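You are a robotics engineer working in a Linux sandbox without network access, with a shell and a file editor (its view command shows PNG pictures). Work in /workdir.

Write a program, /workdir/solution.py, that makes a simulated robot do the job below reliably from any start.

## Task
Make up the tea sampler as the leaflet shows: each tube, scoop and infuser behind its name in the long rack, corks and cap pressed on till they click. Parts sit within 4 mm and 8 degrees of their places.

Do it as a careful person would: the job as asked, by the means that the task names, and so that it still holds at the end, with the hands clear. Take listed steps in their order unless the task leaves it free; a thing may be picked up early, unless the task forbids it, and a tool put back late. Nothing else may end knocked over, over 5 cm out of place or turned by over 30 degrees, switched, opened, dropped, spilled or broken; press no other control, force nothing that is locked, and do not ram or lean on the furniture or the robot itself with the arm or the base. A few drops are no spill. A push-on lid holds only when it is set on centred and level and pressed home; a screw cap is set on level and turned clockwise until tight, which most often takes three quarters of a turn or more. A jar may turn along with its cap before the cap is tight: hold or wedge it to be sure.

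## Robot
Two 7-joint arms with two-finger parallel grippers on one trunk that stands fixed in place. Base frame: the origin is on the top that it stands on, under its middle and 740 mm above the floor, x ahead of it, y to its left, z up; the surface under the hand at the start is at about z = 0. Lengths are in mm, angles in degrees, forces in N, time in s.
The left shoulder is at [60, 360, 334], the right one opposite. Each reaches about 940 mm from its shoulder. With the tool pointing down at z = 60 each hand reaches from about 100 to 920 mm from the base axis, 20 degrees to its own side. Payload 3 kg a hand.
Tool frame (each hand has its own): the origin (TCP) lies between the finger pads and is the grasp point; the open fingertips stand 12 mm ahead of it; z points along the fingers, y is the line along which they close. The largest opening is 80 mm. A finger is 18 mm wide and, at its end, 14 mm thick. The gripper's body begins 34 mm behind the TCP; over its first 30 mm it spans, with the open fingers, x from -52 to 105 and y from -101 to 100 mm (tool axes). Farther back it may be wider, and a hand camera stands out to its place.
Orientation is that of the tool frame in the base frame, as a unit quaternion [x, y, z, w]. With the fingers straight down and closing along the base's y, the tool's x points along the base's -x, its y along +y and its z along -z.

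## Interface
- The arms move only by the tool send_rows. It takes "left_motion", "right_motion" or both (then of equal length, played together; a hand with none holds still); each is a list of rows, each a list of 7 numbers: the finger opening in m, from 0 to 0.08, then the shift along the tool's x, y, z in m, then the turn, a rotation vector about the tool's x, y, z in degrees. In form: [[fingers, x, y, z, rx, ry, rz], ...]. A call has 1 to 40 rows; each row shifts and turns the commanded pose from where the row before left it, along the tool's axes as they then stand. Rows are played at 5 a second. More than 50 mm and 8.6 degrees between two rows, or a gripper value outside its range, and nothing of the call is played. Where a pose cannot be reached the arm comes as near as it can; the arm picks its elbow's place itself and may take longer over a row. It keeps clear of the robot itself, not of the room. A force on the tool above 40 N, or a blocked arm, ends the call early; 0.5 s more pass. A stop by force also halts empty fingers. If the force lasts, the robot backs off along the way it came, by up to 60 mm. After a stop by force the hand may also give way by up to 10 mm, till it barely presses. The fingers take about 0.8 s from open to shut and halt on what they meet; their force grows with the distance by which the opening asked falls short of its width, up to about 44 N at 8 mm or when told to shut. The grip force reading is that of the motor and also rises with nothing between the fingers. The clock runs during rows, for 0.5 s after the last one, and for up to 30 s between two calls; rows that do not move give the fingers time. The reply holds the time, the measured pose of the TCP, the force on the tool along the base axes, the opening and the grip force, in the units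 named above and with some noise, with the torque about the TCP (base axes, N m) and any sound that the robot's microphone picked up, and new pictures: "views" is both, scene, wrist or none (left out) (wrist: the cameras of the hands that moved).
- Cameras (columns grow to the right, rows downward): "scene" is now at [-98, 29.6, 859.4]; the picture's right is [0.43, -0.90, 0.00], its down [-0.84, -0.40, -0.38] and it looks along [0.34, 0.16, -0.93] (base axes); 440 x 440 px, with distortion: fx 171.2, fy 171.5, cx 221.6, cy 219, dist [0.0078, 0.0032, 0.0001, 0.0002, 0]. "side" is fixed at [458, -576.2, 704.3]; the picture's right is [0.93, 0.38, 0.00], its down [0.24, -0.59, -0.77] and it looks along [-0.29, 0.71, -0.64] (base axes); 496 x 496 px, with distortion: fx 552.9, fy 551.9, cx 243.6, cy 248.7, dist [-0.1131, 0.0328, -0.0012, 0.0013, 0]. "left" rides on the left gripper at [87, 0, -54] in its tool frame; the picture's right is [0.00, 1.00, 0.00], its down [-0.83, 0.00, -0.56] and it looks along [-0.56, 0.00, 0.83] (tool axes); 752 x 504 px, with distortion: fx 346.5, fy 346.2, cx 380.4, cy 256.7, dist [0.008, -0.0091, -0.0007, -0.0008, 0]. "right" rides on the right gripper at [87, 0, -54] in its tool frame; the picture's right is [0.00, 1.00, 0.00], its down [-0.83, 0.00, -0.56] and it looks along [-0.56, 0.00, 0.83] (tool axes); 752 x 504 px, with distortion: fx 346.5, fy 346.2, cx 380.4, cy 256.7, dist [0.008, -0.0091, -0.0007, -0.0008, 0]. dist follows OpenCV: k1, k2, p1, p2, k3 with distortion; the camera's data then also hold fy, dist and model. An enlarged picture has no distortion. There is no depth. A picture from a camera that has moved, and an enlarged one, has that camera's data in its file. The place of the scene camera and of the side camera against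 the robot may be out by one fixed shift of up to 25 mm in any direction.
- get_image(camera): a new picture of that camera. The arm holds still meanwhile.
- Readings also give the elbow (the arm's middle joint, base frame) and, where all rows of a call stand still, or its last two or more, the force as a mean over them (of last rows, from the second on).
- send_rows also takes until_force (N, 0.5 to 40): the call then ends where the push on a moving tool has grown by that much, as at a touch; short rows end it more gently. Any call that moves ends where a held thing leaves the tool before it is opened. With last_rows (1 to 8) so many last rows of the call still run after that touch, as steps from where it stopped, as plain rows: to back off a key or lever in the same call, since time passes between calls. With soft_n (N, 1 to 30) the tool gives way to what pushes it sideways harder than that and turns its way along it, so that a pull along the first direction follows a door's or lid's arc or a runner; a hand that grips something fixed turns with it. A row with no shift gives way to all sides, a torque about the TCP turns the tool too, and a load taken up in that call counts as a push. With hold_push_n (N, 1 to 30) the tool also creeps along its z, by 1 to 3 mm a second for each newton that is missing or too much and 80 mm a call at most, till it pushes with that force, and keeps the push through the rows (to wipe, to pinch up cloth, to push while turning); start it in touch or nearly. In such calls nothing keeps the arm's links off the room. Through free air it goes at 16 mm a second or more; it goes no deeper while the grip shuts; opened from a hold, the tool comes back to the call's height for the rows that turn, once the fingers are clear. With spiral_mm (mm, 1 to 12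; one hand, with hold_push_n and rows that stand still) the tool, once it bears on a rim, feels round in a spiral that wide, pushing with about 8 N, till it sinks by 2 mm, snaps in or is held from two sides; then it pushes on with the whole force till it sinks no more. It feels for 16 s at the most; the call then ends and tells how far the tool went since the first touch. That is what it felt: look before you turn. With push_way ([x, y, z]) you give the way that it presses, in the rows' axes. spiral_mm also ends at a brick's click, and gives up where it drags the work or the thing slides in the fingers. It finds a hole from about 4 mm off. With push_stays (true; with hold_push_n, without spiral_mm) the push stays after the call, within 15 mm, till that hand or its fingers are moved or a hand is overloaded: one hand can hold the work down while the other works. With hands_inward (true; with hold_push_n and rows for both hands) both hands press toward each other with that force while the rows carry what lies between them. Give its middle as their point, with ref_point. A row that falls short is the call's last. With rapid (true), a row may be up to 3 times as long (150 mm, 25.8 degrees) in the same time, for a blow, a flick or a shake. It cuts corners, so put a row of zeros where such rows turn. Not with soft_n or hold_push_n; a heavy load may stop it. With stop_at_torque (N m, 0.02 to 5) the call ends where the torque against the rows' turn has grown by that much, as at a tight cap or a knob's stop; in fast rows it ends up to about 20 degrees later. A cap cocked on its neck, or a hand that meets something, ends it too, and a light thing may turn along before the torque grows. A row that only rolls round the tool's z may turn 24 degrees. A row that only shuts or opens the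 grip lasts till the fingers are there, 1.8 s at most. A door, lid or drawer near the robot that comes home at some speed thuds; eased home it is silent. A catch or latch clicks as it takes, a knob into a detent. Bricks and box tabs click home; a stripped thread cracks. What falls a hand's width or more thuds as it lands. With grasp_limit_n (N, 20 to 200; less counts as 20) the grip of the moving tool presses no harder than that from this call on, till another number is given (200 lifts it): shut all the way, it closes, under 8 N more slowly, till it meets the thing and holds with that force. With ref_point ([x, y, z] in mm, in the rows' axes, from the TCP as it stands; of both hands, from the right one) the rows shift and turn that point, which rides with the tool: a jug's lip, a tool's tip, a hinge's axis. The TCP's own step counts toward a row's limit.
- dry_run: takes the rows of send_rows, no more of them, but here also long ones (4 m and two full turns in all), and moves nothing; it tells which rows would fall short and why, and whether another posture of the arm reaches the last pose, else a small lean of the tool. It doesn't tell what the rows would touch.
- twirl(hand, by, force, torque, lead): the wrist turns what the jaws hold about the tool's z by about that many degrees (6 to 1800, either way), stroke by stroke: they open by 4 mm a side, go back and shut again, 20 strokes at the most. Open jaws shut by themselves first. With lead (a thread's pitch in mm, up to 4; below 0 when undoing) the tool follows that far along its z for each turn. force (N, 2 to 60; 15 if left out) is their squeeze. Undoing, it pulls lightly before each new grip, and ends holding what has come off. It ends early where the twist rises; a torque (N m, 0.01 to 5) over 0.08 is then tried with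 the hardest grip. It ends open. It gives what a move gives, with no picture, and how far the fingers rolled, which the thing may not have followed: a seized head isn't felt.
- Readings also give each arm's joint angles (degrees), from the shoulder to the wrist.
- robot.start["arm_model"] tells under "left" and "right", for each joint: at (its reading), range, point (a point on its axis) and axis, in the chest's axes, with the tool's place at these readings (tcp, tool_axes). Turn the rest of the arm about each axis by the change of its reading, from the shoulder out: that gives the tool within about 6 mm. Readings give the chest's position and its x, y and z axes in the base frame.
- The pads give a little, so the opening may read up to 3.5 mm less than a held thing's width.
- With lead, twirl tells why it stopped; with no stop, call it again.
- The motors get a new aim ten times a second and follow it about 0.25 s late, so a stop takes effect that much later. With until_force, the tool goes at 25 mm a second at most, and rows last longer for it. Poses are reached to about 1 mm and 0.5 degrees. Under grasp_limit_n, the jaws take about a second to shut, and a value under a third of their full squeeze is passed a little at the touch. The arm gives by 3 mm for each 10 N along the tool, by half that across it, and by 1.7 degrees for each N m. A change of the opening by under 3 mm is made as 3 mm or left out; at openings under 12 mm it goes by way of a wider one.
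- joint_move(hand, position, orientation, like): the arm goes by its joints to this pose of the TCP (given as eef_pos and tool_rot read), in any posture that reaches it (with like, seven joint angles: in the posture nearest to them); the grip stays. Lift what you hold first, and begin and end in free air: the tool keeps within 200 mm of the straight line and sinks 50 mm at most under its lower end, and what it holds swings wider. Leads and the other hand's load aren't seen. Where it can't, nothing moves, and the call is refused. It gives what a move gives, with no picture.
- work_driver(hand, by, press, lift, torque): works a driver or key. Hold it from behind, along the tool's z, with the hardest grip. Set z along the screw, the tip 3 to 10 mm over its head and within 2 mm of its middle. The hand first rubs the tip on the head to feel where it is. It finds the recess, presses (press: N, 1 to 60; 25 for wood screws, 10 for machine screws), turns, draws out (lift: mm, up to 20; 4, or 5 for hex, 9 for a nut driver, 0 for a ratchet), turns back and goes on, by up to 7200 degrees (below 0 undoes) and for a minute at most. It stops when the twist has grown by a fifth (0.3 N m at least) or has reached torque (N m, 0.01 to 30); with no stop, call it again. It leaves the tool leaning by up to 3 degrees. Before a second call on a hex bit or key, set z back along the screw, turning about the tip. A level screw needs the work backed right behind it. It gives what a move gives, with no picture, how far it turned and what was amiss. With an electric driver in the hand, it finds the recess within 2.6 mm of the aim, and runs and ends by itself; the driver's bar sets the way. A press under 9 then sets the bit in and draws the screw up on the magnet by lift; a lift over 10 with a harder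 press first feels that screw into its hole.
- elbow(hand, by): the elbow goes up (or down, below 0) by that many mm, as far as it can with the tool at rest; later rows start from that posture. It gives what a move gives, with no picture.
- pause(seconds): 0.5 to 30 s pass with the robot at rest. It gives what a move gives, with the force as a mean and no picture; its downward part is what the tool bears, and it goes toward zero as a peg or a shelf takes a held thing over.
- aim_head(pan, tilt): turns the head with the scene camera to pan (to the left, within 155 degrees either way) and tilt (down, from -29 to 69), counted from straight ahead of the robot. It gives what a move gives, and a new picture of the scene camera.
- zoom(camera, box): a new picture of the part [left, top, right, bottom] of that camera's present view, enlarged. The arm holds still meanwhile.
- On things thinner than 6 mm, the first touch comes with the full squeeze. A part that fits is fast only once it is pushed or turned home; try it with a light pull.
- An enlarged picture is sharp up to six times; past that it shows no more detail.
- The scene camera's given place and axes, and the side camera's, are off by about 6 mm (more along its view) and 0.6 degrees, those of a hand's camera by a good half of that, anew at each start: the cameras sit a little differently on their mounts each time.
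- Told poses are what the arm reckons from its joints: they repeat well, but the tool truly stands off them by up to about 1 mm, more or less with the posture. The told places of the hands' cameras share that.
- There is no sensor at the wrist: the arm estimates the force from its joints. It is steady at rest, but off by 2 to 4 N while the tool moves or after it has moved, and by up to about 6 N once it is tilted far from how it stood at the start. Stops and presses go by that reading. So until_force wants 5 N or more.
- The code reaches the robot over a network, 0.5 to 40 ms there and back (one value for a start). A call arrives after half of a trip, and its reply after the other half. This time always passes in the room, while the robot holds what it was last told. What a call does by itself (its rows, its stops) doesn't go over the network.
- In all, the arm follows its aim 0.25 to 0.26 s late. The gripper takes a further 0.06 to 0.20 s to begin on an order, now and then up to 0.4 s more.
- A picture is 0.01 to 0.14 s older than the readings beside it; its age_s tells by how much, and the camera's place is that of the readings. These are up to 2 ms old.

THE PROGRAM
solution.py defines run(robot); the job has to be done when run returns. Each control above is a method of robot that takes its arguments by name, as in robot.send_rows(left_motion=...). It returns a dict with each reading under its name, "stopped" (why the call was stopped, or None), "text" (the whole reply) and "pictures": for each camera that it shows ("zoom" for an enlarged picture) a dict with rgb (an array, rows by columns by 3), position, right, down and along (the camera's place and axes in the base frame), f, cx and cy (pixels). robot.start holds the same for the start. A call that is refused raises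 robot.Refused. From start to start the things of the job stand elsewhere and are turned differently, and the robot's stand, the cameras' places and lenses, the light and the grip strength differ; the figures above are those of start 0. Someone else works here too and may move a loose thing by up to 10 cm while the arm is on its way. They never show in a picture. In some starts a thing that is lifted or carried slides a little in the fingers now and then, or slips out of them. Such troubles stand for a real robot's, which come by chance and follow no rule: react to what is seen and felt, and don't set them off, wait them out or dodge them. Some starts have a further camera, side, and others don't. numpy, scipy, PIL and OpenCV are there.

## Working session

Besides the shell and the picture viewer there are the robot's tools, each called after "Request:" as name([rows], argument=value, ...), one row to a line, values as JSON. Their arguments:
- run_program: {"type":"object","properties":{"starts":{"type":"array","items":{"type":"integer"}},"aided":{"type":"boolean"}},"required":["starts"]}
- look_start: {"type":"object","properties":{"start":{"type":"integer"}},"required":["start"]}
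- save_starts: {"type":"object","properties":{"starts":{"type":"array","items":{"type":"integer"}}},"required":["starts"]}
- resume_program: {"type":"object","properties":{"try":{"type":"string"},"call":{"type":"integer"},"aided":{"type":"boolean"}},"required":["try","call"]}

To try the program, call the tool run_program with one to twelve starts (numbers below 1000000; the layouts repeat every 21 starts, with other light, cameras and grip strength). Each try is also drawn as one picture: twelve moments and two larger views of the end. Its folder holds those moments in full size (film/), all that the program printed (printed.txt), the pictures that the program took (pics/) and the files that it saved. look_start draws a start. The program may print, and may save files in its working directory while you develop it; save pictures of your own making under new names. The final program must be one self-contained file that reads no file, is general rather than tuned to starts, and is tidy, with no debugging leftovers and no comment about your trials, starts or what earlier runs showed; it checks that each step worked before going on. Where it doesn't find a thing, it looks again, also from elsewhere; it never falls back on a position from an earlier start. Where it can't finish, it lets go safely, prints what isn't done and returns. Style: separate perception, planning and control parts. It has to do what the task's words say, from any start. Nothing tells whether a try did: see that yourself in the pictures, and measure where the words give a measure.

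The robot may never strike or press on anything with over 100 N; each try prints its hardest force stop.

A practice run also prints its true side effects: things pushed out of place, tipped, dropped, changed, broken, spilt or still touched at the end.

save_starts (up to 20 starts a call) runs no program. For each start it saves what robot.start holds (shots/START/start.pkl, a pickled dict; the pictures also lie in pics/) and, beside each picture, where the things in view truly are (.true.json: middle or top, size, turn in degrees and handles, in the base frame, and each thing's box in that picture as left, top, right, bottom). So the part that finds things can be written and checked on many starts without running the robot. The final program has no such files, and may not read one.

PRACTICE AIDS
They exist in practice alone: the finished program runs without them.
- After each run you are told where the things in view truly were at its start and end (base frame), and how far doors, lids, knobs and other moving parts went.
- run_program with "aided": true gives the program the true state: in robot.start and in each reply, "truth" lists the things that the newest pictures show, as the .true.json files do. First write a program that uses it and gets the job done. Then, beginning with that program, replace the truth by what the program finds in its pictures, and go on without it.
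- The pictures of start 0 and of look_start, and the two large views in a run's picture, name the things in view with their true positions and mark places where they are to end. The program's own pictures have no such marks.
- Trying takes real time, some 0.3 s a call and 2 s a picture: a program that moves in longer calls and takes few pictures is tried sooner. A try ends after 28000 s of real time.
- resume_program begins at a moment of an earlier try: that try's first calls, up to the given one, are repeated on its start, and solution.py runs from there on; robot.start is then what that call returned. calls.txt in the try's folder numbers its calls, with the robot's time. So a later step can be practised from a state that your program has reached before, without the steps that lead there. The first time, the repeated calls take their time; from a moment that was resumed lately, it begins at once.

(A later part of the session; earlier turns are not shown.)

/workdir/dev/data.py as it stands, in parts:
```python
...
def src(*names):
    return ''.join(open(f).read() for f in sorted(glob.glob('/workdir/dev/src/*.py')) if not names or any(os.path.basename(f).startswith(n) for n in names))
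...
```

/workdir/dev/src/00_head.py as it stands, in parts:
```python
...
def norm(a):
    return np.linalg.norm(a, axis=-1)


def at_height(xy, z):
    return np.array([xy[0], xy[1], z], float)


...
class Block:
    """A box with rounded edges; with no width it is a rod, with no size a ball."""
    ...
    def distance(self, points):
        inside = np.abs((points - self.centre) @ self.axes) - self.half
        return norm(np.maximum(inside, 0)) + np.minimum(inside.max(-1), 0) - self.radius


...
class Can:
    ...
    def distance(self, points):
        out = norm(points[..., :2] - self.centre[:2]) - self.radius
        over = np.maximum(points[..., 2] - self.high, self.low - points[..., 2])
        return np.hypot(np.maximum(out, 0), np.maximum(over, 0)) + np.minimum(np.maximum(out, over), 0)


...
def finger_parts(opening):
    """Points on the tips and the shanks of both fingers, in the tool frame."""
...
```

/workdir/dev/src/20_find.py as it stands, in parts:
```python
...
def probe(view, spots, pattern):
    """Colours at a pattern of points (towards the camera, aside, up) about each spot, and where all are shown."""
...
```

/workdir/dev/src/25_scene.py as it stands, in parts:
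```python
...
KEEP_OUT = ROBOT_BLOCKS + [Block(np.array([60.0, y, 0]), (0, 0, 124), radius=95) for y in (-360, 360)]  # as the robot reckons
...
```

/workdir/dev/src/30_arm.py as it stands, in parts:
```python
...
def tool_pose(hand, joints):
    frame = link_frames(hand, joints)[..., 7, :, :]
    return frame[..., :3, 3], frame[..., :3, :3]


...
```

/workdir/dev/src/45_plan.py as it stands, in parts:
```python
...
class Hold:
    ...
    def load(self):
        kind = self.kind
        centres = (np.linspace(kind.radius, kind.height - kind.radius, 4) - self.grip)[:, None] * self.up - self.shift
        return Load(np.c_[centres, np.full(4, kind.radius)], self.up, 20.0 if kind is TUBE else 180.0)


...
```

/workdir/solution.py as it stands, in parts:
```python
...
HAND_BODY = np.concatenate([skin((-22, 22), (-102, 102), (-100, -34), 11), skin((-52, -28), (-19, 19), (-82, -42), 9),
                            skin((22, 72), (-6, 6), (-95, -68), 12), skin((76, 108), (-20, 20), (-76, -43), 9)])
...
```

```bash
cd /workdir && cat > dev/an20.py <<'E'
import sys,re,collections; sys.path.insert(0,'dev')
from data import *
exec(src()); np.set_printoptions(precision=0,suppress=True,linewidth=200)
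D=pickle.load(open('dev/probes.pkl','rb')); R=[]
for h,oq,q,op,w,free in D:
    p,A=tool_pose(h,q)
    if abs(p[1])>150 and p[2]<30:
        c=np.array([60,360*np.sign(p[1]),0]); d=p-c; r=norm(d[:2]); u=at_height(d,0)/r
        P=np.concatenate(finger_parts(op*1000))@A.T+p; B=HAND_BODY@A.T+p
        R.append((round(r),h[0],'own' if (h=='left')==(p[1]>0) else 'oth',op,'z.u',round(A[:,2]@u,2),'y.u',round(A[:,1]@u,2),'x.u',round(A[:,0]@u,2),'fing',round(norm((P-c)[:,:2]).min()),'body',round(KEEP_OUT[-1 if p[1]>0 else -2].distance(B).min()),w[:28],free))
for r in sorted(R)[:26]: print(*r)
E
python3 dev/an20.py; cat dev/why.py; ls /tmp/hard_*
```

```text
112 l own 0.032 z.u -0.72 y.u 0.47 x.u -0.52 fing 87 body -16 the arm would meet the robot [[-13.  29. -27. 145.  -1.  61. -16.]
 [-13.  29. -27. 146.  -1.  60. -16.]
 [-13.  28. -27. 147.  -1.  60. -16.]
 [-12.  28. -27. 148.  -1.  59. -15.]
 [-12.  28. -27. 149.  -1.  59. -15.]
 [-12.  27. -27. 150.  -1.  59. -15.]
 [-12.  27. -27. 151.  -1.  58. -15.]
 [-12.  27. -27. 151.  -1.  58. -15.]
 [-11.  26. -27. 152.  -1.  57. -14.]
 [-11.  26. -27. 153.  -1.  57. -14.]
 [-11.  26. -27. 154.  -1.  56. -14.]
 [-11.  25. -27. 155.  -1.  56. -14.]
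 [-11.  25. -27. 156.  -1.  55. -14.]
 [-11.  25. -27. 156.  -1.  55. -13.]
 [-10.  24. -27. 157.  -1.  54. -13.]
 [-10.  24. -26. 158.  -1.  54. -13.]
 [-10.  24. -26. 159.  -1.  53. -13.]
 [-10.  23. -26. 160.  -1.  53. -12.]
 [-10.  23. -26. 160.  -0.  52. -12.]
 [-10.  23. -26. 161.  -0.  52. -12.]
 [ -9.  22. -26. 162.  -0.  51. -12.]
 [ -9.  22. -26. 163.  -0.  51. -12.]
 [ -9.  22. -26. 163.   0.  50. -12.]
 [ -9.  22. -25. 164.   0.  50. -11.]
 [ -9.  21. -25. 165.   0.  49. -11.]
 [ -9.  21. -25. 166.   1.  49. -11.]
 [ -8.  21. -25. 166.   1.  48. -11.]
 [ -8.  21. -25. 167.   1.  48. -11.]]
112 r oth 0.038 z.u -0.61 y.u 0.08 x.u 0.79 fing 98 body 1 the arm would meet the robot [[  54.   79.   20.   39.   13.   82. -122.]
 [  54.   78.   20.   41.   14.   80. -122.]
 [  54.   77.   20.   43.   14.   79. -122.]
 [  54.   76.   20.   45.   14.   78. -122.]
 [  54.   75.   20.   47.   14.   77. -122.]
 [  54.   75.   20.   48.   14.   76. -122.]
 [  54.   74.   20.   50.   14.   75. -122.]
 [  55.   73.   20.   51.   14.   75. -122.]
 [  55.   73.   20.   53.   15.   74. -122.]
 [  55.   72.   21.   54.   15.   73. -121.]
 [  55.   71.   21.   55.   15.   72. -121.]
 [  55.   71.   21.   56.   15.   72. -121.]
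 [  55.   70.   21.   57.   15.   71. -121.]
 [  55.   70.   21.   58.   15.   70. -121.]
 [  56.   70.   21.   59.   15.   70. -121.]
 [  56.   69.   21.   60.   15.   69. -121.]
 [  56.   69.   21.   61.   16.   68. -120.]
 [  56.   68.   21.   61.   16.   68. -120.]
 [  56.   68.   22.   62.   16.   67. -120.]
 [  57.   68.   22.   63.   16.   67. -120.]
 [  57.   67.   22.   64.   16.   66. -120.]
 [  57.   67.   22.   64.   16.   66. -120.]
 [  57.   67.   22.   65.   16.   65. -119.]
 [  57.   67.   22.   65.   16.   65. -119.]
 [  58.   66.   22.   66.   16.   64. -119.]
 [  58.   66.   22.   67.   16.   64. -119.]
 [  58.   66.   22.   67.   17.   63. -119.]
 [  58.   66.   23.   68.   17.   63. -118.]]
118 l own 0.032 z.u -0.73 y.u -0.36 x.u -0.58 fing 95 body -16 the arm would meet the robot [[-15.  30. -32. 145.  30.  66. -11.]
 [-15.  30. -32. 146.  30.  66. -12.]
 [-15.  29. -32. 146.  30.  65. -12.]
 [-15.  29. -32. 147.  30.  65. -12.]
 [-15.  29. -32. 148.  30.  64. -12.]
 [-15.  28. -32. 149.  30.  63. -12.]
 [-14.  28. -32. 150.  30.  63. -12.]
 [-14.  28. -32. 151.  30.  62. -12.]
 [-14.  27. -32. 152.  30.  62. -13.]
 [-14.  27. -32. 152.  30.  61. -13.]
 [-14.  27. -32. 153.  30.  61. -13.]
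 [-14.  26. -32. 154.  30.  60. -13.]
 [-14.  26. -32. 155.  31.  60. -13.]
 [-14.  26. -32. 156.  31.  59. -14.]
 [-13.  25. -33. 157.  31.  59. -14.]
 [-13.  25. -33. 157.  31.  58. -14.]
 [-13.  25. -33. 158.  31.  58. -14.]
 [-13.  25. -33. 159.  31.  57. -14.]
 [-13.  24. -33. 160.  31.  57. -14.]
 [-13.  24. -33. 161.  31.  56. -15.]
 [-13.  24. -33. 161.  32.  55. -15.]
 [-13.  24. -33. 162.  32.  55. -15.]
 [-13.  23. -33. 163.  32.  54. -15.]
 [-13.  23. -32. 164.  32.  54. -16.]
 [-13.  23. -32. 164.  32.  53. -16.]
 [-13.  23. -32. 165.  33.  53. -16.]
 [-13.  23. -32. 166.  33.  52. -16.]]
118 l own 0.038 z.u -0.58 y.u 0.18 x.u 0.8 fing 101 body 3 joint 4, 7 at its end (1 is  [[  14.   20.  -31.  155.   23.   46. -191.]
 [  14.   19.  -31.  156.   23.   46. -191.]
 [  14.   19.  -31.  157.   23.   45. -191.]
 [  14.   18.  -31.  158.   23.   45. -191.]
 [  15.   18.  -31.  159.   23.   44. -191.]
 [  15.   18.  -31.  160.   23.   44. -191.]
 [  15.   17.  -31.  161.   24.   43. -191.]
 [  15.   17.  -31.  161.   24.   43. -191.]
 [  15.   16.  -31.  162.   24.   42. -191.]
 [  15.   16.  -31.  163.   24.   42. -191.]
 [  15.   16.  -31.  164.   24.   41. -191.]
 [  15.   15.  -31.  165.   24.   41. -191.]
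 [  16.   15.  -31.  166.   24.   40. -191.]
 [  16.   14.  -31.  166.   24.   40. -191.]
 [  16.   14.  -31.  167.   24.   39. -191.]
 [  16.   14.  -31.  168.   24.   38. -191.]
 [  16.   13.  -31.  169.   24.   38. -191.]
 [  16.   13.  -31.  170.   24.   37. -191.]
 [  16.   13.  -31.  170.   24.   37. -191.]
 [  16.   12.  -31.  171.   25.   36. -191.]
 [  16.   12.  -31.  172.   25.   36. -191.]
 [  16.   12.  -31.  173.   25.   35. -192.]
 [  16.   12.  -31.  174.   25.   35. -192.]
 [  16.   11.  -31.  174.   25.   34. -192.]
 [  16.   11.  -31.  175.   26.   34. -192.]
 [  16.   11.  -31.  176.   26.   33. -192.]
 [  16.   11.  -30.  177.   27.   33. -193.]]
118 r oth 0.032 z.u -0.59 y.u 0.03 x.u 0.8 fing 104 body 6 the arm would meet the robot [[  41.   43.   25.  113.   41.   30. -122.]
 [  41.   44.   25.  113.   41.   30. -122.]
 [  42.   44.   26.  113.   41.   30. -122.]
 [  42.   44.   26.  112.   41.   29. -121.]
 [  43.   44.   26.  112.   41.   29. -121.]
 [  43.   44.   26.  112.   41.   29. -120.]
 [  43.   44.   26.  112.   41.   28. -120.]
 [  44.   44.   26.  112.   41.   28. -120.]
 [  44.   45.   26.  112.   41.   28. -119.]
 [  45.   45.   26.  111.   41.   28. -119.]
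 [  45.   45.   26.  111.   41.   27. -119.]
 [  46.   45.   26.  111.   41.   27. -118.]
 [  46.   45.   26.  111.   41.   27. -118.]
 [  47.   45.   26.  110.   41.   27. -117.]
 [  47.   46.   26.  110.   41.   27. -117.]
 [  48.   46.   26.  110.   41.   26. -117.]
 [  48.   46.   27.  109.   41.   26. -116.]
 [  49.   46.   27.  109.   41.   26. -116.]
 [  49.   46.   27.  109.   41.   26. -115.]
 [  50.   47.   27.  109.   41.   26. -115.]
 [  50.   47.   27.  108.   41.   25. -115.]
 [  51.   47.   27.  108.   41.   25. -114.]
 [  51.   47.   27.  107.   41.   25. -114.]
 [  52.   47.   27.  107.   41.   25. -113.]
 [  52.   48.   27.  107.   41.   25. -113.]
 [  53.   48.   26.  106.   41.   25. -112.]
 [  53.   48.   26.  106.   41.   24. -112.]]
118 r own 0.032 z.u -0.78 y.u -0.06 x.u -0.63 fing 103 body -11 the arm would meet the robot [[ -3.  26. -20. 145.   8.  62.  -9.]
 [ -2.  26. -20. 146.   8.  61.  -9.]
 [ -2.  26. -20. 147.   8.  61.  -9.]
 [ -2.  25. -20. 148.   8.  60.  -9.]
 [ -2.  25. -20. 149.   8.  60.  -9.]
 [ -2.  24. -20. 150.   8.  59.  -9.]
 [ -2.  24. -20. 150.   8.  59.  -9.]
 [ -2.  24. -20. 151.   8.  58.  -9.]
 [ -2.  23. -20. 152.   8.  57.  -9.]
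 [ -2.  23. -20. 153.   8.  57.  -9.]
 [ -1.  23. -20. 154.   9.  56.  -9.]
 [ -1.  22. -20. 155.   9.  56.  -9.]
 [ -1.  22. -20. 156.   9.  55.  -9.]
 [ -1.  22. -20. 156.   9.  55.  -9.]
 [ -1.  21. -20. 157.   9.  54.  -9.]
 [ -1.  21. -20. 158.   9.  54.  -9.]
 [ -1.  21. -20. 159.   9.  53.  -8.]
 [ -1.  20. -20. 160.   9.  53.  -8.]
 [ -1.  20. -20. 161.   9.  52.  -8.]
 [ -1.  20. -20. 161.   9.  51.  -8.]
 [ -1.  20. -20. 162.   9.  51.  -8.]
 [ -1.  19. -20. 163.   9.  50.  -8.]
 [ -0.  19. -20. 164.   9.  50.  -8.]
 [ -0.  19. -19. 165.   9.  49.  -8.]
 [ -0.  19. -19. 165.   9.  49.  -8.]
 [ -0.  18. -19. 166.  10.  48.  -8.]
 [ -0.  18. -19. 167.  10.  47.  -8.]]
122 l oth 0.038 z.u -0.73 y.u 0.41 x.u -0.54 fing 98 body -7 the arm would meet the robot [[ 44.  38.  19. 123.  71.  45.  29.]
 [ 45.  38.  19. 123.  71.  45.  29.]
 [ 45.  38.  19. 122.  71.  45.  29.]
 [ 45.  39.  19. 122.  71.  44.  30.]
 [ 46.  39.  19. 122.  71.  44.  30.]
 [ 46.  39.  20. 121.  71.  44.  30.]
 [ 47.  40.  20. 121.  71.  44.  31.]
 [ 47.  40.  20. 120.  72.  43.  31.]
 [ 47.  40.  20. 120.  72.  43.  31.]
 [ 48.  40.  20. 119.  72.  43.  32.]
 [ 48.  41.  20. 119.  72.  42.  32.]
 [ 48.  41.  21. 118.  72.  42.  32.]
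 [ 49.  41.  21. 118.  72.  42.  33.]
 [ 49.  42.  21. 117.  72.  42.  33.]
 [ 50.  42.  21. 117.  72.  41.  33.]
 [ 50.  42.  21. 116.  72.  41.  34.]
 [ 50.  43.  21. 115.  72.  41.  34.]
 [ 51.  43.  21. 115.  72.  41.  35.]
 [ 51.  43.  21. 114.  72.  40.  35.]
 [ 52.  44.  22. 114.  72.  40.  35.]
 [ 52.  44.  22. 113.  72.  40.  36.]
 [ 52.  44.  22. 112.  72.  40.  36.]
 [ 53.  45.  22. 112.  72.  39.  37.]
 [ 53.  45.  22. 111.  72.  39.  37.]
 [ 54.  45.  22. 111.  72.  39.  37.]
 [ 54.  46.  22. 110.  72.  39.  38.]]
122 r oth 0.032 z.u -0.78 y.u -0.09 x.u -0.62 fing 107 body -5 the arm would meet the robot [[ 44.  35.  23. 129. 100.  34.  19.]
 [ 45.  35.  23. 129. 100.  34.  19.]
 [ 45.  35.  23. 128. 101.  33.  19.]
 [ 45.  36.  23. 128. 101.  33.  20.]
 [ 46.  36.  23. 127. 101.  33.  20.]
 [ 46.  36.  23. 127. 101.  32.  20.]
 [ 47.  37.  24. 126. 101.  32.  20.]
 [ 47.  37.  24. 126. 102.  32.  20.]
 [ 47.  37.  24. 125. 102.  31.  21.]
 [ 48.  38.  24. 124. 102.  31.  21.]
 [ 48.  38.  24. 124. 102.  30.  21.]
 [ 49.  38.  24. 123. 102.  30.  21.]
 [ 49.  39.  25. 123. 102.  30.  22.]
 [ 50.  39.  25. 122. 102.  29.  22.]
 [ 50.  39.  25. 121. 103.  29.  22.]
 [ 50.  40.  25. 121. 103.  29.  22.]
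 [ 51.  40.  25. 120. 103.  28.  23.]
 [ 51.  41.  25. 119. 103.  28.  23.]
 [ 52.  41.  25. 119. 103.  27.  23.]
 [ 52.  41.  25. 118. 103.  27.  23.]
 [ 53.  42.  25. 117. 103.  27.  24.]
 [ 53.  42.  26. 117. 103.  26.  24.]
 [ 53.  42.  26. 116. 103.  26.  24.]
 [ 54.  43.  26. 115. 103.  26.  25.]
 [ 54.  43.  26. 114. 103.  25.  25.]
 [ 55.  44.  26. 114. 103.  25.  25.]]
123 l own 0.032 z.u -0.78 y.u -0.1 x.u -0.61 fing 107 body -5 the arm would meet the robot [[ 40.  28.  22. 144.  -9.  62.  11.]
 [ 40.  27.  22. 145.  -9.  62.  11.]
 [ 40.  27.  22. 146.  -9.  61.  11.]
 [ 40.  27.  22. 147.  -9.  61.  11.]
 [ 40.  26.  22. 148.  -9.  60.  11.]
 [ 40.  26.  22. 149.  -9.  60.  11.]
 [ 40.  26.  22. 150.  -9.  59.  10.]
 [ 39.  25.  22. 151.  -9.  58.  10.]
 [ 39.  25.  22. 151.  -9.  58.  10.]
 [ 39.  25.  22. 152.  -9.  57.  10.]
 [ 39.  24.  22. 153.  -9.  57.  10.]
 [ 39.  24.  22. 154.  -9.  56.  10.]
 [ 39.  24.  22. 155.  -9.  56.  10.]
 [ 39.  23.  22. 156.  -9.  55.  10.]
 [ 39.  23.  22. 157.  -9.  55.  10.]
 [ 39.  23.  22. 157.  -9.  54.  10.]
 [ 38.  22.  22. 158.  -9.  54.  10.]
 [ 38.  22.  22. 159.  -9.  53.  10.]
 [ 38.  22.  22. 160.  -9.  52.  10.]
 [ 38.  22.  22. 161.  -9.  52.  10.]
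 [ 38.  21.  21. 161.  -9.  51.  10.]
 [ 38.  21.  21. 162. -10.  51.  10.]
 [ 38.  21.  21. 163. -10.  50.  10.]
 [ 38.  21.  21. 164. -10.  50.  10.]
 [ 38.  20.  21. 165. -10.  49.  10.]
 [ 38.  20.  21. 165. -10.  48.  10.]]
123 l own 0.032 z.u -0.72 y.u -0.39 x.u -0.58 fing 99 body -11 the arm would meet the robot [[  9.  24.  -9. 146.  18.  61.  -1.]
 [  9.  24.  -9. 147.  18.  61.  -1.]
 [  9.  24.  -9. 148.  18.  60.  -1.]
 [  9.  23.  -9. 149.  18.  60.  -1.]
 [  9.  23.  -9. 150.  18.  59.  -1.]
 [  9.  23.  -9. 151.  18.  59.  -2.]
 [  9.  22.  -9. 152.  18.  58.  -2.]
 [  9.  22. -10. 152.  18.  58.  -2.]
 [  9.  22. -10. 153.  18.  57.  -2.]
 [  9.  21. -10. 154.  18.  57.  -2.]
 [  9.  21. -10. 155.  19.  56.  -2.]
 [  9.  21. -10. 156.  19.  56.  -3.]
 [  9.  20. -10. 157.  19.  55.  -3.]
 [  9.  20. -10. 157.  19.  55.  -3.]
 [  9.  20. -10. 158.  19.  54.  -3.]
 [  9.  20. -10. 159.  19.  53.  -3.]
 [  9.  19. -10. 160.  19.  53.  -3.]
 [  9.  19. -10. 161.  19.  52.  -4.]
 [  9.  19. -10. 161.  19.  52.  -4.]
 [  9.  19. -10. 162.  19.  51.  -4.]
 [  9.  18. -10. 163.  19.  51.  -4.]
 [  9.  18. -10. 164.  19.  50.  -4.]
 [  9.  18. -10. 165.  19.  50.  -5.]
 [  9.  18. -10. 165.  19.  49.  -5.]
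 [  9.  17. -10. 166.  19.  49.  -5.]
 [  8.  17. -10. 167.  19.  48.  -5.]]
123 l own 0.032 z.u -0.68 y.u 0.47 x.u -0.56 fing 97 body -12 the arm would meet the robot [[ 12.  24.  -5. 147. -15.  59.  -5.]
 [ 12.  23.  -5. 148. -15.  58.  -5.]
 [ 12.  23.  -5. 149. -15.  58.  -5.]
 [ 12.  23.  -5. 150. -15.  57.  -5.]
 [ 12.  22.  -5. 151. -15.  57.  -5.]
 [ 12.  22.  -5. 152. -15.  56.  -4.]
 [ 12.  22.  -5. 153. -15.  56.  -4.]
 [ 12.  21.  -5. 153. -15.  55.  -4.]
 [ 12.  21.  -5. 154. -15.  55.  -4.]
 [ 12.  21.  -5. 155. -15.  54.  -3.]
 [ 12.  20.  -4. 156. -15.  54.  -3.]
 [ 12.  20.  -4. 157. -15.  53.  -3.]
 [ 12.  20.  -4. 157. -15.  53.  -3.]
 [ 12.  19.  -4. 158. -15.  53.  -3.]
 [ 12.  19.  -4. 159. -15.  52.  -2.]
 [ 13.  19.  -4. 160. -15.  52.  -2.]
 [ 13.  19.  -4. 161. -15.  51.  -2.]
 [ 13.  18.  -4. 161. -15.  51.  -2.]
 [ 13.  18.  -4. 162. -15.  50.  -1.]
 [ 13.  18.  -4. 163. -15.  49.  -1.]
 [ 13.  18.  -4. 164. -15.  49.  -1.]
 [ 13.  17.  -4. 165. -15.  48.  -1.]
 [ 13.  17.  -4. 165. -15.  48.  -1.]
 [ 13.  17.  -4. 166. -15.  47.  -0.]
 [ 13.  17.  -4. 167. -15.  47.  -0.]
 [ 13.  17.  -3. 168. -15.  46.   0.]]
123 l own 0.032 z.u -0.66 y.u -0.47 x.u -0.59 fing 97 body -16 the arm would meet the robot [[ -4.  25. -22. 148.  29.  60.  -6.]
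 [ -4.  25. -23. 149.  29.  60.  -6.]
 [ -4.  25. -23. 149.  29.  59.  -6.]
 [ -4.  24. -23. 150.  29.  59.  -6.]
 [ -4.  24. -23. 151.  29.  58.  -6.]
 [ -4.  24. -23. 152.  29.  58.  -7.]
 [ -4.  23. -23. 153.  29.  57.  -7.]
 [ -4.  23. -23. 154.  29.  57.  -7.]
 [ -4.  23. -23. 154.  29.  56.  -7.]
 [ -3.  22. -23. 155.  29.  56.  -7.]
 [ -3.  22. -23. 156.  29.  55.  -8.]
 [ -3.  22. -23. 157.  29.  55.  -8.]
 [ -3.  21. -23. 158.  29.  54.  -8.]
 [ -3.  21. -23. 159.  29.  54.  -8.]
 [ -3.  21. -23. 159.  29.  53.  -8.]
 [ -3.  21. -23. 160.  30.  53.  -9.]
 [ -3.  20. -23. 161.  30.  52.  -9.]
 [ -3.  20. -23. 162.  30.  52.  -9.]
 [ -3.  20. -23. 163.  30.  51.  -9.]
 [ -3.  20. -23. 163.  30.  51. -10.]
 [ -3.  19. -23. 164.  30.  50. -10.]
 [ -3.  19. -23. 165.  30.  50. -10.]
 [ -3.  19. -23. 166.  30.  49. -11.]
 [ -3.  19. -23. 166.  31.  49. -11.]
 [ -3.  18. -23. 167.  31.  48. -11.]
 [ -3.  18. -23. 168.  31.  48. -11.]]
123 l own 0.038 z.u -0.77 y.u -0.23 x.u -0.59 fing 104 body -6 the arm would meet the robot [[ 23.  25.   6. 145.   5.  62.   4.]
 [ 23.  25.   6. 146.   5.  62.   4.]
 [ 23.  25.   6. 147.   5.  61.   4.]
 [ 23.  24.   6. 147.   5.  60.   4.]
 [ 23.  24.   6. 148.   5.  60.   4.]
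 [ 23.  24.   6. 149.   5.  59.   4.]
 [ 23.  23.   6. 150.   5.  59.   4.]
 [ 23.  23.   6. 151.   5.  58.   3.]
 [ 23.  23.   6. 152.   5.  58.   3.]
 [ 23.  22.   5. 153.   5.  57.   3.]
 [ 23.  22.   5. 154.   5.  57.   3.]
 [ 23.  22.   5. 154.   5.  56.   3.]
 [ 22.  21.   5. 155.   5.  56.   3.]
 [ 22.  21.   5. 156.   5.  55.   3.]
 [ 22.  21.   5. 157.   5.  55.   3.]
 [ 22.  20.   5. 158.   5.  54.   3.]
 [ 22.  20.   5. 159.   5.  54.   2.]
 [ 22.  20.   5. 159.   5.  53.   2.]
 [ 22.  20.   5. 160.   5.  53.   2.]
 [ 22.  19.   5. 161.   5.  52.   2.]
 [ 22.  19.   5. 162.   5.  51.   2.]
 [ 22.  19.   5. 163.   5.  51.   2.]
 [ 22.  19.   5. 163.   5.  50.   2.]
 [ 22.  18.   5. 164.   5.  50.   2.]
 [ 22.  18.   5. 165.   5.  49.   2.]
 [ 22.  18.   5. 166.   5.  49.   1.]]
123 r oth 0.032 z.u -0.53 y.u -0.38 x.u 0.76 fing 100 body 3 the arm would meet the robot [[  33.   46.   38.  120.   49.    6. -111.]
< truncated lines 348-353 >
...6.   37.  119.   49.    4. -109.]
 [  38.   47.   37.  118.   49.    4. -108.]
 [  38.   47.   37.  118.   49.    4. -108.]
 [  39.   47.   37.  118.   50.    4. -108.]
 [  40.   47.   37.  117.   50.    4. -107.]
 [  40.   47.   37.  117.   50.    3. -107.]
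 [  41.   47.   37.  117.   50.    3. -106.]
 [  42.   47.   37.  116.   50.    3. -106.]
 [  42.   48.   36.  116.   50.    3. -105.]
 [  43.   48.   36.  116.   50.    3. -105.]
 [  44.   48.   36.  115.   50.    3. -105.]
 [  45.   48.   36.  115.   50.    3. -104.]
 [  45.   48.   36.  115.   50.    2. -104.]
 [  46.   48.   35.  114.   50.    2. -103.]
 [  47.   48.   35.  114.   50.    2. -103.]
 [  48.   48.   35.  113.   49.    2. -102.]
 [  48.   49.   35.  113.   49.    2. -102.]
 [  49.   49.   34.  113.   49.    2. -101.]
 [  50.   49.   34.  112.   49.    2. -101.]
 [  51.   49.   34.  112.   49.    2. -100.]]
123 r own 0.032 z.u -0.75 y.u -0.13 x.u -0.65 fing 106 body -11 the arm would meet the robot [[-11.  27. -27. 147.  10.  60. -13.]
 [-11.  26. -27. 147.  10.  59. -13.]
 [-11.  26. -27. 148.  10.  59. -13.]
 [-10.  26. -27. 149.  10.  58. -13.]
 [-10.  25. -27. 150.  10.  58. -13.]
 [-10.  25. -27. 151.  10.  57. -13.]
 [-10.  24. -27. 152.  10.  57. -13.]
 [-10.  24. -27. 153.  10.  56. -13.]
 [-10.  24. -27. 154.  10.  56. -13.]
 [-10.  23. -27. 154.  10.  55. -13.]
 [ -9.  23. -27. 155.  11.  54. -12.]
 [ -9.  23. -27. 156.  11.  54. -12.]
 [ -9.  22. -27. 157.  11.  53. -12.]
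 [ -9.  22. -27. 158.  11.  53. -12.]
 [ -9.  22. -27. 159.  11.  52. -12.]
 [ -9.  21. -27. 159.  11.  52. -12.]
 [ -9.  21. -27. 160.  11.  51. -12.]
 [ -8.  21. -27. 161.  11.  51. -12.]
 [ -8.  20. -27. 162.  11.  50. -12.]
 [ -8.  20. -27. 163.  11.  50. -12.]
 [ -8.  20. -27. 164.  11.  49. -12.]
 [ -8.  19. -27. 164.  11.  49. -12.]
 [ -8.  19. -27. 165.  11.  48. -12.]
 [ -8.  19. -27. 166.  12.  47. -12.]
 [ -8.  19. -27. 167.  12.  47. -12.]
 [ -8.  18. -27. 168.  12.  46. -12.]]
123 r own 0.032 z.u -0.73 y.u -0.06 x.u -0.68 fing 108 body -14 the arm would meet the robot [[-11.  25. -27. 148.  13.  58. -12.]
 [-11.  25. -27. 149.  13.  57. -12.]
 [-11.  25. -27. 150.  13.  57. -12.]
 [-11.  24. -27. 150.  13.  56. -12.]
 [-11.  24. -27. 151.  13.  56. -12.]
 [-10.  23. -27. 152.  13.  55. -12.]
 [-10.  23. -27. 153.  13.  55. -12.]
 [-10.  23. -27. 154.  13.  54. -12.]
 [-10.  22. -27. 155.  13.  54. -12.]
 [-10.  22. -27. 156.  13.  53. -12.]
 [-10.  22. -27. 156.  13.  53. -12.]
 [-10.  21. -27. 157.  13.  52. -12.]
 [ -9.  21. -27. 158.  13.  52. -12.]
 [ -9.  21. -27. 159.  13.  51. -12.]
 [ -9.  20. -27. 160.  13.  51. -12.]
 [ -9.  20. -27. 161.  13.  50. -11.]
 [ -9.  20. -27. 162.  13.  49. -11.]
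 [ -9.  19. -27. 162.  13.  49. -11.]
 [ -9.  19. -27. 163.  13.  48. -11.]
 [ -9.  19. -27. 164.  13.  48. -11.]
 [ -9.  18. -27. 165.  13.  47. -11.]
 [ -8.  18. -27. 166.  13.  47. -11.]
 [ -8.  18. -27. 166.  13.  46. -11.]
 [ -8.  18. -27. 167.  14.  46. -11.]
 [ -8.  17. -27. 168.  14.  45. -11.]
 [ -8.  17. -27. 169.  14.  44. -11.]]
123 r own 0.032 z.u -0.64 y.u 0.61 x.u -0.47 fing 94 body -6 the arm would meet the robot [[  9.  26. -11. 146.  28.  64.  -0.]
 [  9.  25. -11. 147.  28.  63.  -0.]
 [  9.  25. -11. 148.  28.  63.  -1.]
 [  9.  25. -11. 149.  28.  62.  -1.]
 [  9.  24. -11. 149.  28.  62.  -1.]
 [  9.  24. -11. 150.  28.  62.  -1.]
 [  8.  24. -11. 151.  28.  61.  -2.]
 [  8.  23. -11. 152.  28.  61.  -2.]
 [  8.  23. -11. 153.  28.  60.  -2.]
 [  8.  23. -11. 153.  28.  60.  -2.]
 [  8.  23. -11. 154.  28.  59.  -3.]
 [  8.  22. -11. 155.  28.  59.  -3.]
 [  8.  22. -11. 156.  28.  58.  -3.]
 [  8.  22. -12. 157.  28.  58.  -3.]
 [  8.  22. -12. 157.  28.  57.  -4.]
 [  8.  21. -12. 158.  28.  57.  -4.]
 [  8.  21. -12. 159.  28.  56.  -4.]
 [  8.  21. -12. 160.  28.  56.  -5.]
 [  8.  21. -12. 160.  28.  55.  -5.]
 [  8.  20. -12. 161.  28.  55.  -5.]
 [  8.  20. -12. 162.  28.  54.  -6.]
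 [  8.  20. -12. 163.  28.  54.  -6.]
 [  8.  20. -12. 163.  28.  53.  -6.]
 [  8.  20. -12. 164.  28.  53.  -7.]
 [  8.  20. -13. 165.  28.  52.  -7.]
 [  8.  19. -13. 166.  28.  52.  -7.]]
123 r own 0.038 z.u -0.77 y.u -0.19 x.u -0.61 fing 105 body -7 the arm would meet the robot [[ 15.  25.  -2. 145.  -5.  61.  -2.]
 [ 15.  24.  -2. 146.  -5.  61.  -2.]
 [ 15.  24.  -2. 147.  -5.  60.  -2.]
 [ 15.  24.  -2. 148.  -5.  60.  -2.]
 [ 15.  23.  -2. 149.  -5.  59.  -2.]
 [ 15.  23.  -2. 150.  -5.  59.  -2.]
 [ 15.  23.  -2. 151.  -5.  58.  -2.]
 [ 15.  22.  -2. 151.  -5.  58.  -2.]
 [ 15.  22.  -2. 152.  -5.  57.  -2.]
 [ 15.  22.  -2. 153.  -5.  57.  -2.]
 [ 16.  21.  -2. 154.  -5.  56.  -1.]
 [ 16.  21.  -2. 155.  -5.  56.  -1.]
 [ 16.  21.  -2. 156.  -5.  55.  -1.]
 [ 16.  20.  -2. 157.  -5.  55.  -1.]
 [ 16.  20.  -2. 157.  -5.  54.  -1.]
 [ 16.  20.  -2. 158.  -6.  53.  -1.]
 [ 16.  19.  -2. 159.  -6.  53.  -1.]
 [ 16.  19.  -2. 160.  -6.  52.  -1.]
 [ 16.  19.  -2. 161.  -6.  52.  -1.]
 [ 16.  19.  -2. 161.  -6.  51.  -1.]
 [ 16.  18.  -2. 162.  -6.  51.  -1.]
 [ 16.  18.  -2. 163.  -6.  50.  -0.]
 [ 16.  18.  -2. 164.  -6.  50.  -0.]
 [ 16.  18.  -2. 165.  -6.  49.  -0.]
 [ 16.  18.  -1. 165.  -5.  48.  -0.]
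 [ 16.  17.  -1. 166.  -5.  48.  -0.]]
123 r own 0.038 z.u -0.71 y.u 0.22 x.u -0.67 fing 105 body -18 the arm would meet the robot [[-14.  26. -31. 148.  24.  59. -11.]
 [-13.  26. -31. 149.  24.  59. -11.]
 [-13.  25. -31. 150.  24.  58. -11.]
 [-13.  25. -31. 151.  24.  58. -11.]
 [-13.  24. -31. 152.  24.  57. -11.]
 [-13.  24. -31. 152.  24.  57. -12.]
 [-13.  24. -31. 153.  24.  56. -12.]
 [-12.  23. -31. 154.  24.  56. -12.]
 [-12.  23. -31. 155.  24.  55. -12.]
 [-12.  23. -31. 156.  24.  55. -12.]
 [-12.  22. -31. 157.  24.  54. -12.]
 [-12.  22. -31. 158.  25.  54. -12.]
 [-12.  21. -31. 158.  25.  53. -12.]
 [-12.  21. -31. 159.  25.  53. -12.]
 [-12.  21. -31. 160.  25.  52. -12.]
 [-12.  20. -31. 161.  25.  52. -12.]
 [-11.  20. -31. 162.  25.  51. -12.]
 [-11.  20. -31. 162.  25.  50. -13.]
 [-11.  20. -31. 163.  25.  50. -13.]
 [-11.  19. -31. 164.  25.  49. -13.]
 [-11.  19. -31. 165.  25.  49. -13.]
 [-11.  19. -31. 166.  26.  48. -13.]
 [-11.  18. -31. 166.  26.  48. -13.]
 [-11.  18. -31. 167.  26.  47. -13.]
 [-11.  18. -31. 168.  26.  47. -13.]
 [-11.  18. -31. 169.  26.  46. -14.]]
127 l oth 0.032 z.u -0.47 y.u -0.27 x.u 0.84 fing 109 body 4 the arm would meet the other [[  18.   62.   67.  136.   72.  -29. -138.]
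 [  19.   61.   66.  134.   73.  -29. -138.]
 [  20.   61.   66.  133.   74.  -28. -139.]
 [  21.   61.   65.  132.   75.  -28. -140.]
 [  22.   61.   65.  131.   76.  -28. -140.]
 [  23.   61.   65.  130.   77.  -28. -141.]
 [  24.   61.   64.  129.   78.  -27. -142.]
 [  25.   61.   64.  127.   80.  -27. -143.]
 [  26.   61.   64.  126.   81.  -27. -144.]
 [  27.   61.   63.  125.   82.  -27. -145.]
 [  28.   61.   63.  124.   84.  -27. -146.]
 [  29.   61.   63.  122.   85.  -27. -147.]
 [  30.   61.   63.  121.   86.  -27. -149.]
 [  30.   62.   63.  119.   88.  -27. -150.]
 [  31.   62.   63.  118.   89.  -27. -152.]
 [  32.   63.   63.  117.   90.  -28. -153.]
 [  32.   64.   63.  115.   91.  -28. -154.]
 [  33.   64.   63.  114.   92.  -29. -156.]
 [  34.   65.   63.  112.   93.  -29. -157.]
 [  34.   66.   63.  111.   94.  -30. -158.]
 [  35.   67.   63.  109.   95.  -30. -159.]
 [  35.   67.   64.  108.   95.  -31. -160.]
 [  36.   68.   64.  106.   96.  -32. -162.]
 [  37.   69.   64.  105.   97.  -32. -163.]
 [  37.   70.   64.  103.   97.  -33. -164.]]
127 l own 0.038 z.u -0.62 y.u -0.62 x.u -0.48 fing 97 body -5 the arm would meet the robot [[ 34.  25.  15. 148.  16.  57.  10.]
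 [ 34.  25.  15. 149.  16.  56.  10.]
 [ 34.  25.  15. 150.  16.  56.  10.]
 [ 34.  24.  15. 151.  16.  56.   9.]
 [ 34.  24.  15. 152.  16.  55.   9.]
 [ 33.  24.  15. 152.  16.  55.   9.]
 [ 33.  23.  15. 153.  16.  54.   9.]
 [ 33.  23.  15. 154.  16.  54.   8.]
 [ 33.  23.  15. 155.  16.  53.   8.]
 [ 33.  22.  15. 156.  16.  53.   8.]
 [ 33.  22.  15. 156.  16.  53.   7.]
 [ 33.  22.  14. 157.  16.  52.   7.]
 [ 33.  22.  14. 158.  16.  52.   7.]
 [ 32.  21.  14. 159.  16.  51.   6.]
 [ 32.  21.  14. 160.  16.  51.   6.]
 [ 32.  21.  14. 160.  16.  50.   6.]
 [ 32.  20.  14. 161.  16.  50.   6.]
 [ 32.  20.  14. 162.  16.  49.   5.]
 [ 32.  20.  14. 163.  16.  49.   5.]
 [ 32.  20.  14. 163.  16.  48.   5.]
 [ 31.  20.  14. 164.  16.  48.   4.]
 [ 31.  19.  13. 165.  16.  47.   4.]
 [ 31.  19.  13. 166.  16.  47.   4.]
 [ 31.  19.  13. 166.  16.  46.   3.]
 [ 31.  19.  13. 167.  16.  46.   3.]]
127 l own 0.038 z.u -0.55 y.u 0.67 x.u -0.49 fing 95 body -9 the arm would meet the robot [[-17.  24. -28. 152. -11.  51. -17.]
 [-16.  24. -28. 153. -11.  50. -16.]
 [-16.  24. -28. 154. -11.  50. -16.]
 [-16.  23. -28. 155. -12.  50. -16.]
 [-16.  23. -28. 155. -12.  49. -15.]
 [-15.  23. -28. 156. -12.  49. -15.]
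 [-15.  22. -28. 157. -12.  48. -15.]
 [-15.  22. -28. 158. -12.  48. -14.]
 [-15.  22. -28. 159. -12.  48. -14.]
 [-15.  21. -28. 159. -12.  47. -14.]
 [-14.  21. -28. 160. -12.  47. -13.]
 [-14.  21. -28. 161. -12.  46. -13.]
 [-14.  20. -28. 162. -12.  46. -13.]
 [-14.  20. -28. 162. -12.  45. -12.]
 [-13.  20. -28. 163. -12.  45. -12.]
 [-13.  19. -28. 164. -12.  45. -11.]
 [-13.  19. -28. 165. -12.  44. -11.]
 [-13.  19. -28. 165. -12.  44. -11.]
 [-13.  18. -28. 166. -12.  43. -10.]
 [-12.  18. -28. 167. -12.  43. -10.]
 [-12.  18. -28. 168. -12.  43. -10.]
 [-12.  18. -27. 168. -12.  42.  -9.]
 [-12.  17. -27. 169. -12.  42.  -9.]
 [-12.  17. -27. 170. -12.  41.  -9.]
 [-11.  17. -27. 171. -12.  41.  -8.]]
127 r own 0.038 z.u -0.57 y.u -0.62 x.u -0.54 fing 97 body -12 the arm would meet the robot [[ -6.  22. -21. 152. -14.  51. -13.]
 [ -6.  22. -21. 153. -14.  50. -12.]
 [ -5.  21. -21. 154. -14.  50. -12.]
 [ -5.  21. -21. 155. -14.  50. -12.]
 [ -5.  21. -21. 156. -14.  49. -11.]
 [ -5.  20. -21. 156. -15.  49. -11.]
 [ -5.  20. -21. 157. -15.  48. -11.]
 [ -5.  20. -21. 158. -15.  48. -10.]
 [ -4.  19. -21. 159. -15.  47. -10.]
 [ -4.  19. -21. 160. -15.  47. -10.]
 [ -4.  19. -21. 160. -15.  47.  -9.]
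 [ -4.  18. -21. 161. -15.  46.  -9.]
 [ -4.  18. -21. 162. -15.  46.  -9.]
 [ -4.  18. -21. 163. -15.  45.  -8.]
 [ -3.  18. -21. 163. -15.  45.  -8.]
 [ -3.  17. -20. 164. -15.  44.  -8.]
 [ -3.  17. -20. 165. -15.  44.  -7.]
 [ -3.  17. -20. 166. -15.  44.  -7.]
 [ -3.  16. -20. 166. -15.  43.  -7.]
 [ -3.  16. -20. 167. -15.  43.  -6.]
 [ -2.  16. -20. 168. -15.  42.  -6.]
 [ -2.  16. -20. 169. -15.  42.  -6.]
 [ -2.  15. -20. 169. -15.  41.  -5.]
 [ -2.  15. -20. 170. -15.  41.  -5.]
 [ -2.  15. -20. 171. -15.  40.  -5.]]
128 l oth 0.032 z.u -0.48 y.u -0.6 x.u 0.64 fing 99 body 8 the arm would meet the robot [[  57.   49.    7.   94.   30.   62. -140.]
 [  57.   49.    7.   94.   30.   62. -140.]
 [  57.   49.    7.   93.   30.   61. -140.]
 [  58.   49.    7.   93.   30.   61. -139.]
 [  58.   49.    7.   93.   31.   61. -139.]
 [  58.   49.    7.   93.   31.   61. -138.]
 [  59.   49.    8.   93.   31.   61. -138.]
 [  59.   49.    8.   93.   31.   61. -138.]
 [  59.   49.    8.   92.   31.   61. -137.]
 [  60.   50.    8.   92.   31.   60. -137.]
 [  60.   50.    8.   92.   31.   60. -137.]
 [  60.   50.    8.   92.   31.   60. -136.]
 [  61.   50.    8.   91.   31.   60. -136.]
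 [  61.   50.    9.   91.   31.   60. -136.]
 [  61.   50.    9.   91.   31.   60. -135.]
 [  62.   51.    9.   91.   31.   60. -135.]
 [  62.   51.    9.   90.   31.   59. -134.]
 [  62.   51.    9.   90.   31.   59. -134.]
 [  63.   51.    9.   90.   31.   59. -134.]
 [  63.   51.    9.   89.   31.   59. -133.]
 [  63.   52.    9.   89.   31.   59. -133.]
 [  64.   52.    9.   89.   31.   59. -133.]
 [  64.   52.   10.   88.   31.   59. -132.]
 [  64.   52.   10.   88.   31.   59. -132.]
 [  65.   52.   10.   88.   32.   59. -131.]]
128 l oth 0.038 z.u -0.72 y.u -0.33 x.u -0.62 fing 106 body -9 the arm would meet the robot [[ 43.  47.  22. 106.  67.  35.  45.]
 [ 43.  47.  22. 106.  68.  34.  45.]
 [ 44.  47.  22. 106.  68.  34.  45.]
 [ 44.  47.  22. 106.  68.  34.  45.]
 [ 44.  47.  23. 106.  68.  33.  45.]
 [ 45.  47.  23. 106.  69.  33.  45.]
 [ 45.  47.  23. 106.  69.  32.  45.]
 [ 45.  47.  23. 106.  69.  32.  45.]
 [ 46.  48.  24. 106.  69.  32.  45.]
 [ 46.  48.  24. 106.  70.  31.  45.]
 [ 46.  48.  24. 106.  70.  31.  45.]
 [ 47.  48.  24. 106.  70.  30.  45.]
 [ 47.  48.  25. 106.  70.  30.  45.]
 [ 47.  48.  25. 106.  71.  29.  45.]
 [ 48.  48.  25. 106.  71.  29.  45.]
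 [ 48.  48.  25. 105.  71.  29.  45.]
 [ 48.  49.  25. 105.  71.  28.  45.]
 [ 49.  49.  26. 105.  72.  28.  45.]
 [ 49.  49.  26. 105.  72.  28.  45.]
 [ 49.  49.  26. 105.  72.  27.  46.]
 [ 50.  49.  26. 105.  72.  27.  46.]
 [ 50.  49.  26. 104.  72.  26.  46.]
 [ 51.  50.  27. 104.  73.  26.  46.]
 [ 51.  50.  27. 104.  73.  26.  46.]
 [ 51.  50.  27. 104.  73.  25.  46.]]
128 l own 0.032 z.u -0.71 y.u -0.36 x.u -0.6 fing 105 body -8 the arm would meet the robot [[ 20.  24.   2. 147.  12.  59.   4.]
 [ 20.  23.   2. 148.  12.  58.   4.]
 [ 20.  23.   2. 149.  12.  58.   3.]
 [ 20.  22.   2. 150.  12.  57.   3.]
 [ 20.  22.   2. 151.  12.  57.   3.]
 [ 20.  22.   2. 151.  12.  56.   3.]
 [ 20.  21.   2. 152.  12.  56.   3.]
 [ 20.  21.   2. 153.  12.  55.   3.]
 [ 19.  21.   2. 154.  12.  55.   2.]
 [ 19.  20.   2. 155.  12.  54.   2.]
 [ 19.  20.   2. 156.  12.  54.   2.]
 [ 19.  20.   2. 157.  12.  53.   2.]
 [ 19.  19.   2. 157.  12.  53.   2.]
 [ 19.  19.   2. 158.  12.  52.   2.]
 [ 19.  19.   2. 159.  12.  52.   1.]
 [ 19.  19.   2. 160.  12.  51.   1.]
 [ 19.  18.   2. 161.  12.  51.   1.]
 [ 19.  18.   2. 161.  12.  50.   1.]
 [ 19.  18.   2. 162.  12.  50.   1.]
 [ 19.  18.   2. 163.  12.  49.   0.]
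 [ 19.  17.   2. 164.  12.  49.   0.]
 [ 19.  17.   2. 165.  12.  48.   0.]
 [ 19.  17.   2. 165.  12.  48.  -0.]
 [ 19.  17.   2. 166.  12.  47.  -0.]
 [ 19.  16.   1. 167.  12.  47.  -0.]]
import sys,time; sys.path.insert(0,'dev')
from data import *
exec(src()); np.set_printoptions(precision=0,suppress=True,linewidth=200)
for f in sys.argv[1:]:
    sc,part,target=pickle.load(open(f,'rb')); P=Planner(sc,part,{h:PARK for h in HANDS})
    print(f[10:],part.place.foot,part.place.lying and round(part.place.yaw),'->',target.foot,'rack',sc.rack)
    for nm,pl,ld in (('pick',part.place,False),('put',target,True)):
        for h in HANDS:
            o=[]
            for l in sorted(LYING_LEANS if part.place.lying else LEANS):
                H=Hold(h,part.kind,part.place,l); S=P.stances(H,pl,ld)
                r=max(P.room(H,H.tcp(pl,H.axes(pl,t)),H.axes(pl,t)) for t in H.turns(pl))
                o.append('%d:%s'%(l,'%.2f'%max(s.mark for s in S) if S else '-' if r>0 else 'x'))
            print('   ',nm,h[0],' '.join(o))
/tmp/hard_0_cork_11.pkl
/tmp/hard_11_cork_12.pkl
/tmp/hard_12_cork_8.pkl
/tmp/hard_13_scoop_17.pkl
/tmp/hard_19_cap_18.pkl
/tmp/hard_3_cork_10.pkl
/tmp/hard_6_cork_15.pkl
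```

```bash
cd /workdir && cat > dev/an21.py <<'E'
import sys,re,collections; sys.path.insert(0,'dev')
from data import *
exec(src()); np.set_printoptions(precision=1,suppress=True,linewidth=200)
D=pickle.load(open('dev/probes.pkl','rb')); P=[];A=[];OP=[]
for h,oq,q,op,w,free in D:
    p,a=tool_pose(h,q)
    if abs(p[1])>150 and 'body' in w:
        s=np.array([1,np.sign(p[1]),1]); P.append(p*s); A.append(a*s[:,None]); OP.append(op)
P=np.array(P);A=np.array(A)
def gaps(x,K):
    B=x[2:].reshape(K,4); B=np.r_[B,B*[1,-1,1,1]]
    c=B[:,:3]@A.swapaxes(1,2)+P[:,None]
    return Block(np.array([60+x[0],360,0]),(0,0,x[1]),radius=80).distance(c)-B[:,3]
best=[]
rng=np.random.default_rng(0)
for k in range(12):
    B0=np.array([[0,0,0,35],[0,75,-60,45],[0,30,-60,45],[90,0,-58,35],[-30,0,-60,35],[0,75,-100,40]],float)+rng.normal(size=(6,4))*[8,8,8,3]
    x0=np.r_[0,124,B0.ravel()]
    r=least_squares(lambda x:np.r_[gaps(x,6).min(1),.01*(x-x0)],x0,loss='soft_l1',f_scale=2); best.append((r.cost,r.x))
for c,x in sorted(best,key=lambda b:b[0])[:2]:
    g=gaps(x,6); print(round(c),x[:2],np.percentile(g.min(1),[0,5,25,50,75,95,100])); print(np.c_[x[2:].reshape(6,4),np.bincount(g.argmin(1)%6,minlength=6)])
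E
python3 dev/an21.py; grep -l probes.pkl dev/*.py; grep -n -B12 "probes.pkl','wb'" dev/an15.py | cut -c1-220
```

```text
1611 [ -0.5 128.6] [-20.1  -7.1  -2.4   0.1   2.    6.9  70.2]
[[   1.   -35.6  -12.8   44.4   86. ]
 [  -0.2   80.4  -51.4   45.6  139. ]
 [  -2.6   20.2  -58.4   44.9    0. ]
 [  97.3   -5.4  -66.4   33.5   92. ]
 [ -11.1    0.   -78.1   70.6   24. ]
 [ -11.1   73.5 -117.9   42.8   18. ]]
1612 [ -0.5 128.5] [-19.9  -7.   -2.3   0.1   2.    6.7  70.4]
[[   0.8   35.9  -11.6   43.5   87. ]
 [  -0.1   80.9  -51.2   45.2  140. ]
 [   3.4   35.6  -69.5   43.     0. ]
 [  97.5   -5.5  -66.3   33.3   92. ]
 [ -22.    -0.   -74.4   60.6   22. ]
 [ -11.4   74.9 -118.3   41.5   18. ]]
dev/an14.py
dev/an15.py
dev/an16.py
dev/an20.py
dev/an21.py
```

```bash
cd /workdir && cut -c1-260 dev/an14.py | head -24; python3 - <<'E'
import pickle
o=pickle.load(open('runs/016_start1/probe.pkl','rb')); print(len(o)); print(o[3][-1][:700]); print(o[-5][-1][:700])
E
```

```text
import sys,re,collections; sys.path.insert(0,'dev')
from data import *
exec(src()); np.set_printoptions(precision=0,suppress=True,linewidth=200)
D=[]; why=collections.Counter()
for f in glob.glob('runs/016_*/probe.pkl'):
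    for h,oq,fine,op,text in pickle.load(open(f,'rb')):
        m=re.search(r'\(row (\d+): ([^;]*);',text)
        if not m: why['free']+=1; D.append((h,oq,fine[-1],op,'free',fine)); continue
        k=int(m.group(1)); why[m.group(2)[:60]+(' first' if k==1 else '')]+=1
        if k>1: D.append((h,oq,(fine[k-2]+fine[k-1])/2,op,m.group(2),fine[:k-1]))
print(why); pickle.dump(D,open('dev/probes.pkl','wb'))
names=['col','col','foot','foot','back','back','post','plate','mast','head']
R=collections.defaultdict(list)
for h,oq,q,op,w,_ in D:
    if 'body' not in w: continue
    p,A=tool_pose(h,q); P=np.r_[HAND_BODY,np.concatenate(finger_parts(op*1000))]; X=P@A.T+p
    d=np.array([b.distance(X) for b in ROBOT_BLOCKS]); i,j=np.unravel_index(d.argmin(),d.shape)
    part='finger' if j>=len(HAND_BODY) else 'bump' if P[j,0]<-25 else 'camera' if P[j,0]>25 else 'body'
    own='own' if np.sign(p[1])==(1 if h=='left' else -1) else 'cross'
    R[names[i],own if i<6 else '',part].append(d[i,j])
for k in sorted(R): print(k,len(R[k]),np.percentile(R[k],[0,10,50,90,100]))
309
left hand would fall short: row 18, 19, 20, 21, 22, 23, 24, 25, 26, 27, 28, 29, 30, 31, 32, 33, 34, 35, 36, 37, 38, 39 (row 18: the arm would meet the other arm; short by 4.0 mm and 0.0 degrees; no clear posture reaches the last pose from here)
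right hand would fall short: row 30, 31, 32, 33, 34, 35, 36, 37, 38, 39 (row 30: the arm would meet the robot's body; short by 3.0 mm and 0.0 degrees; no clear posture reaches the last pose from here)
```

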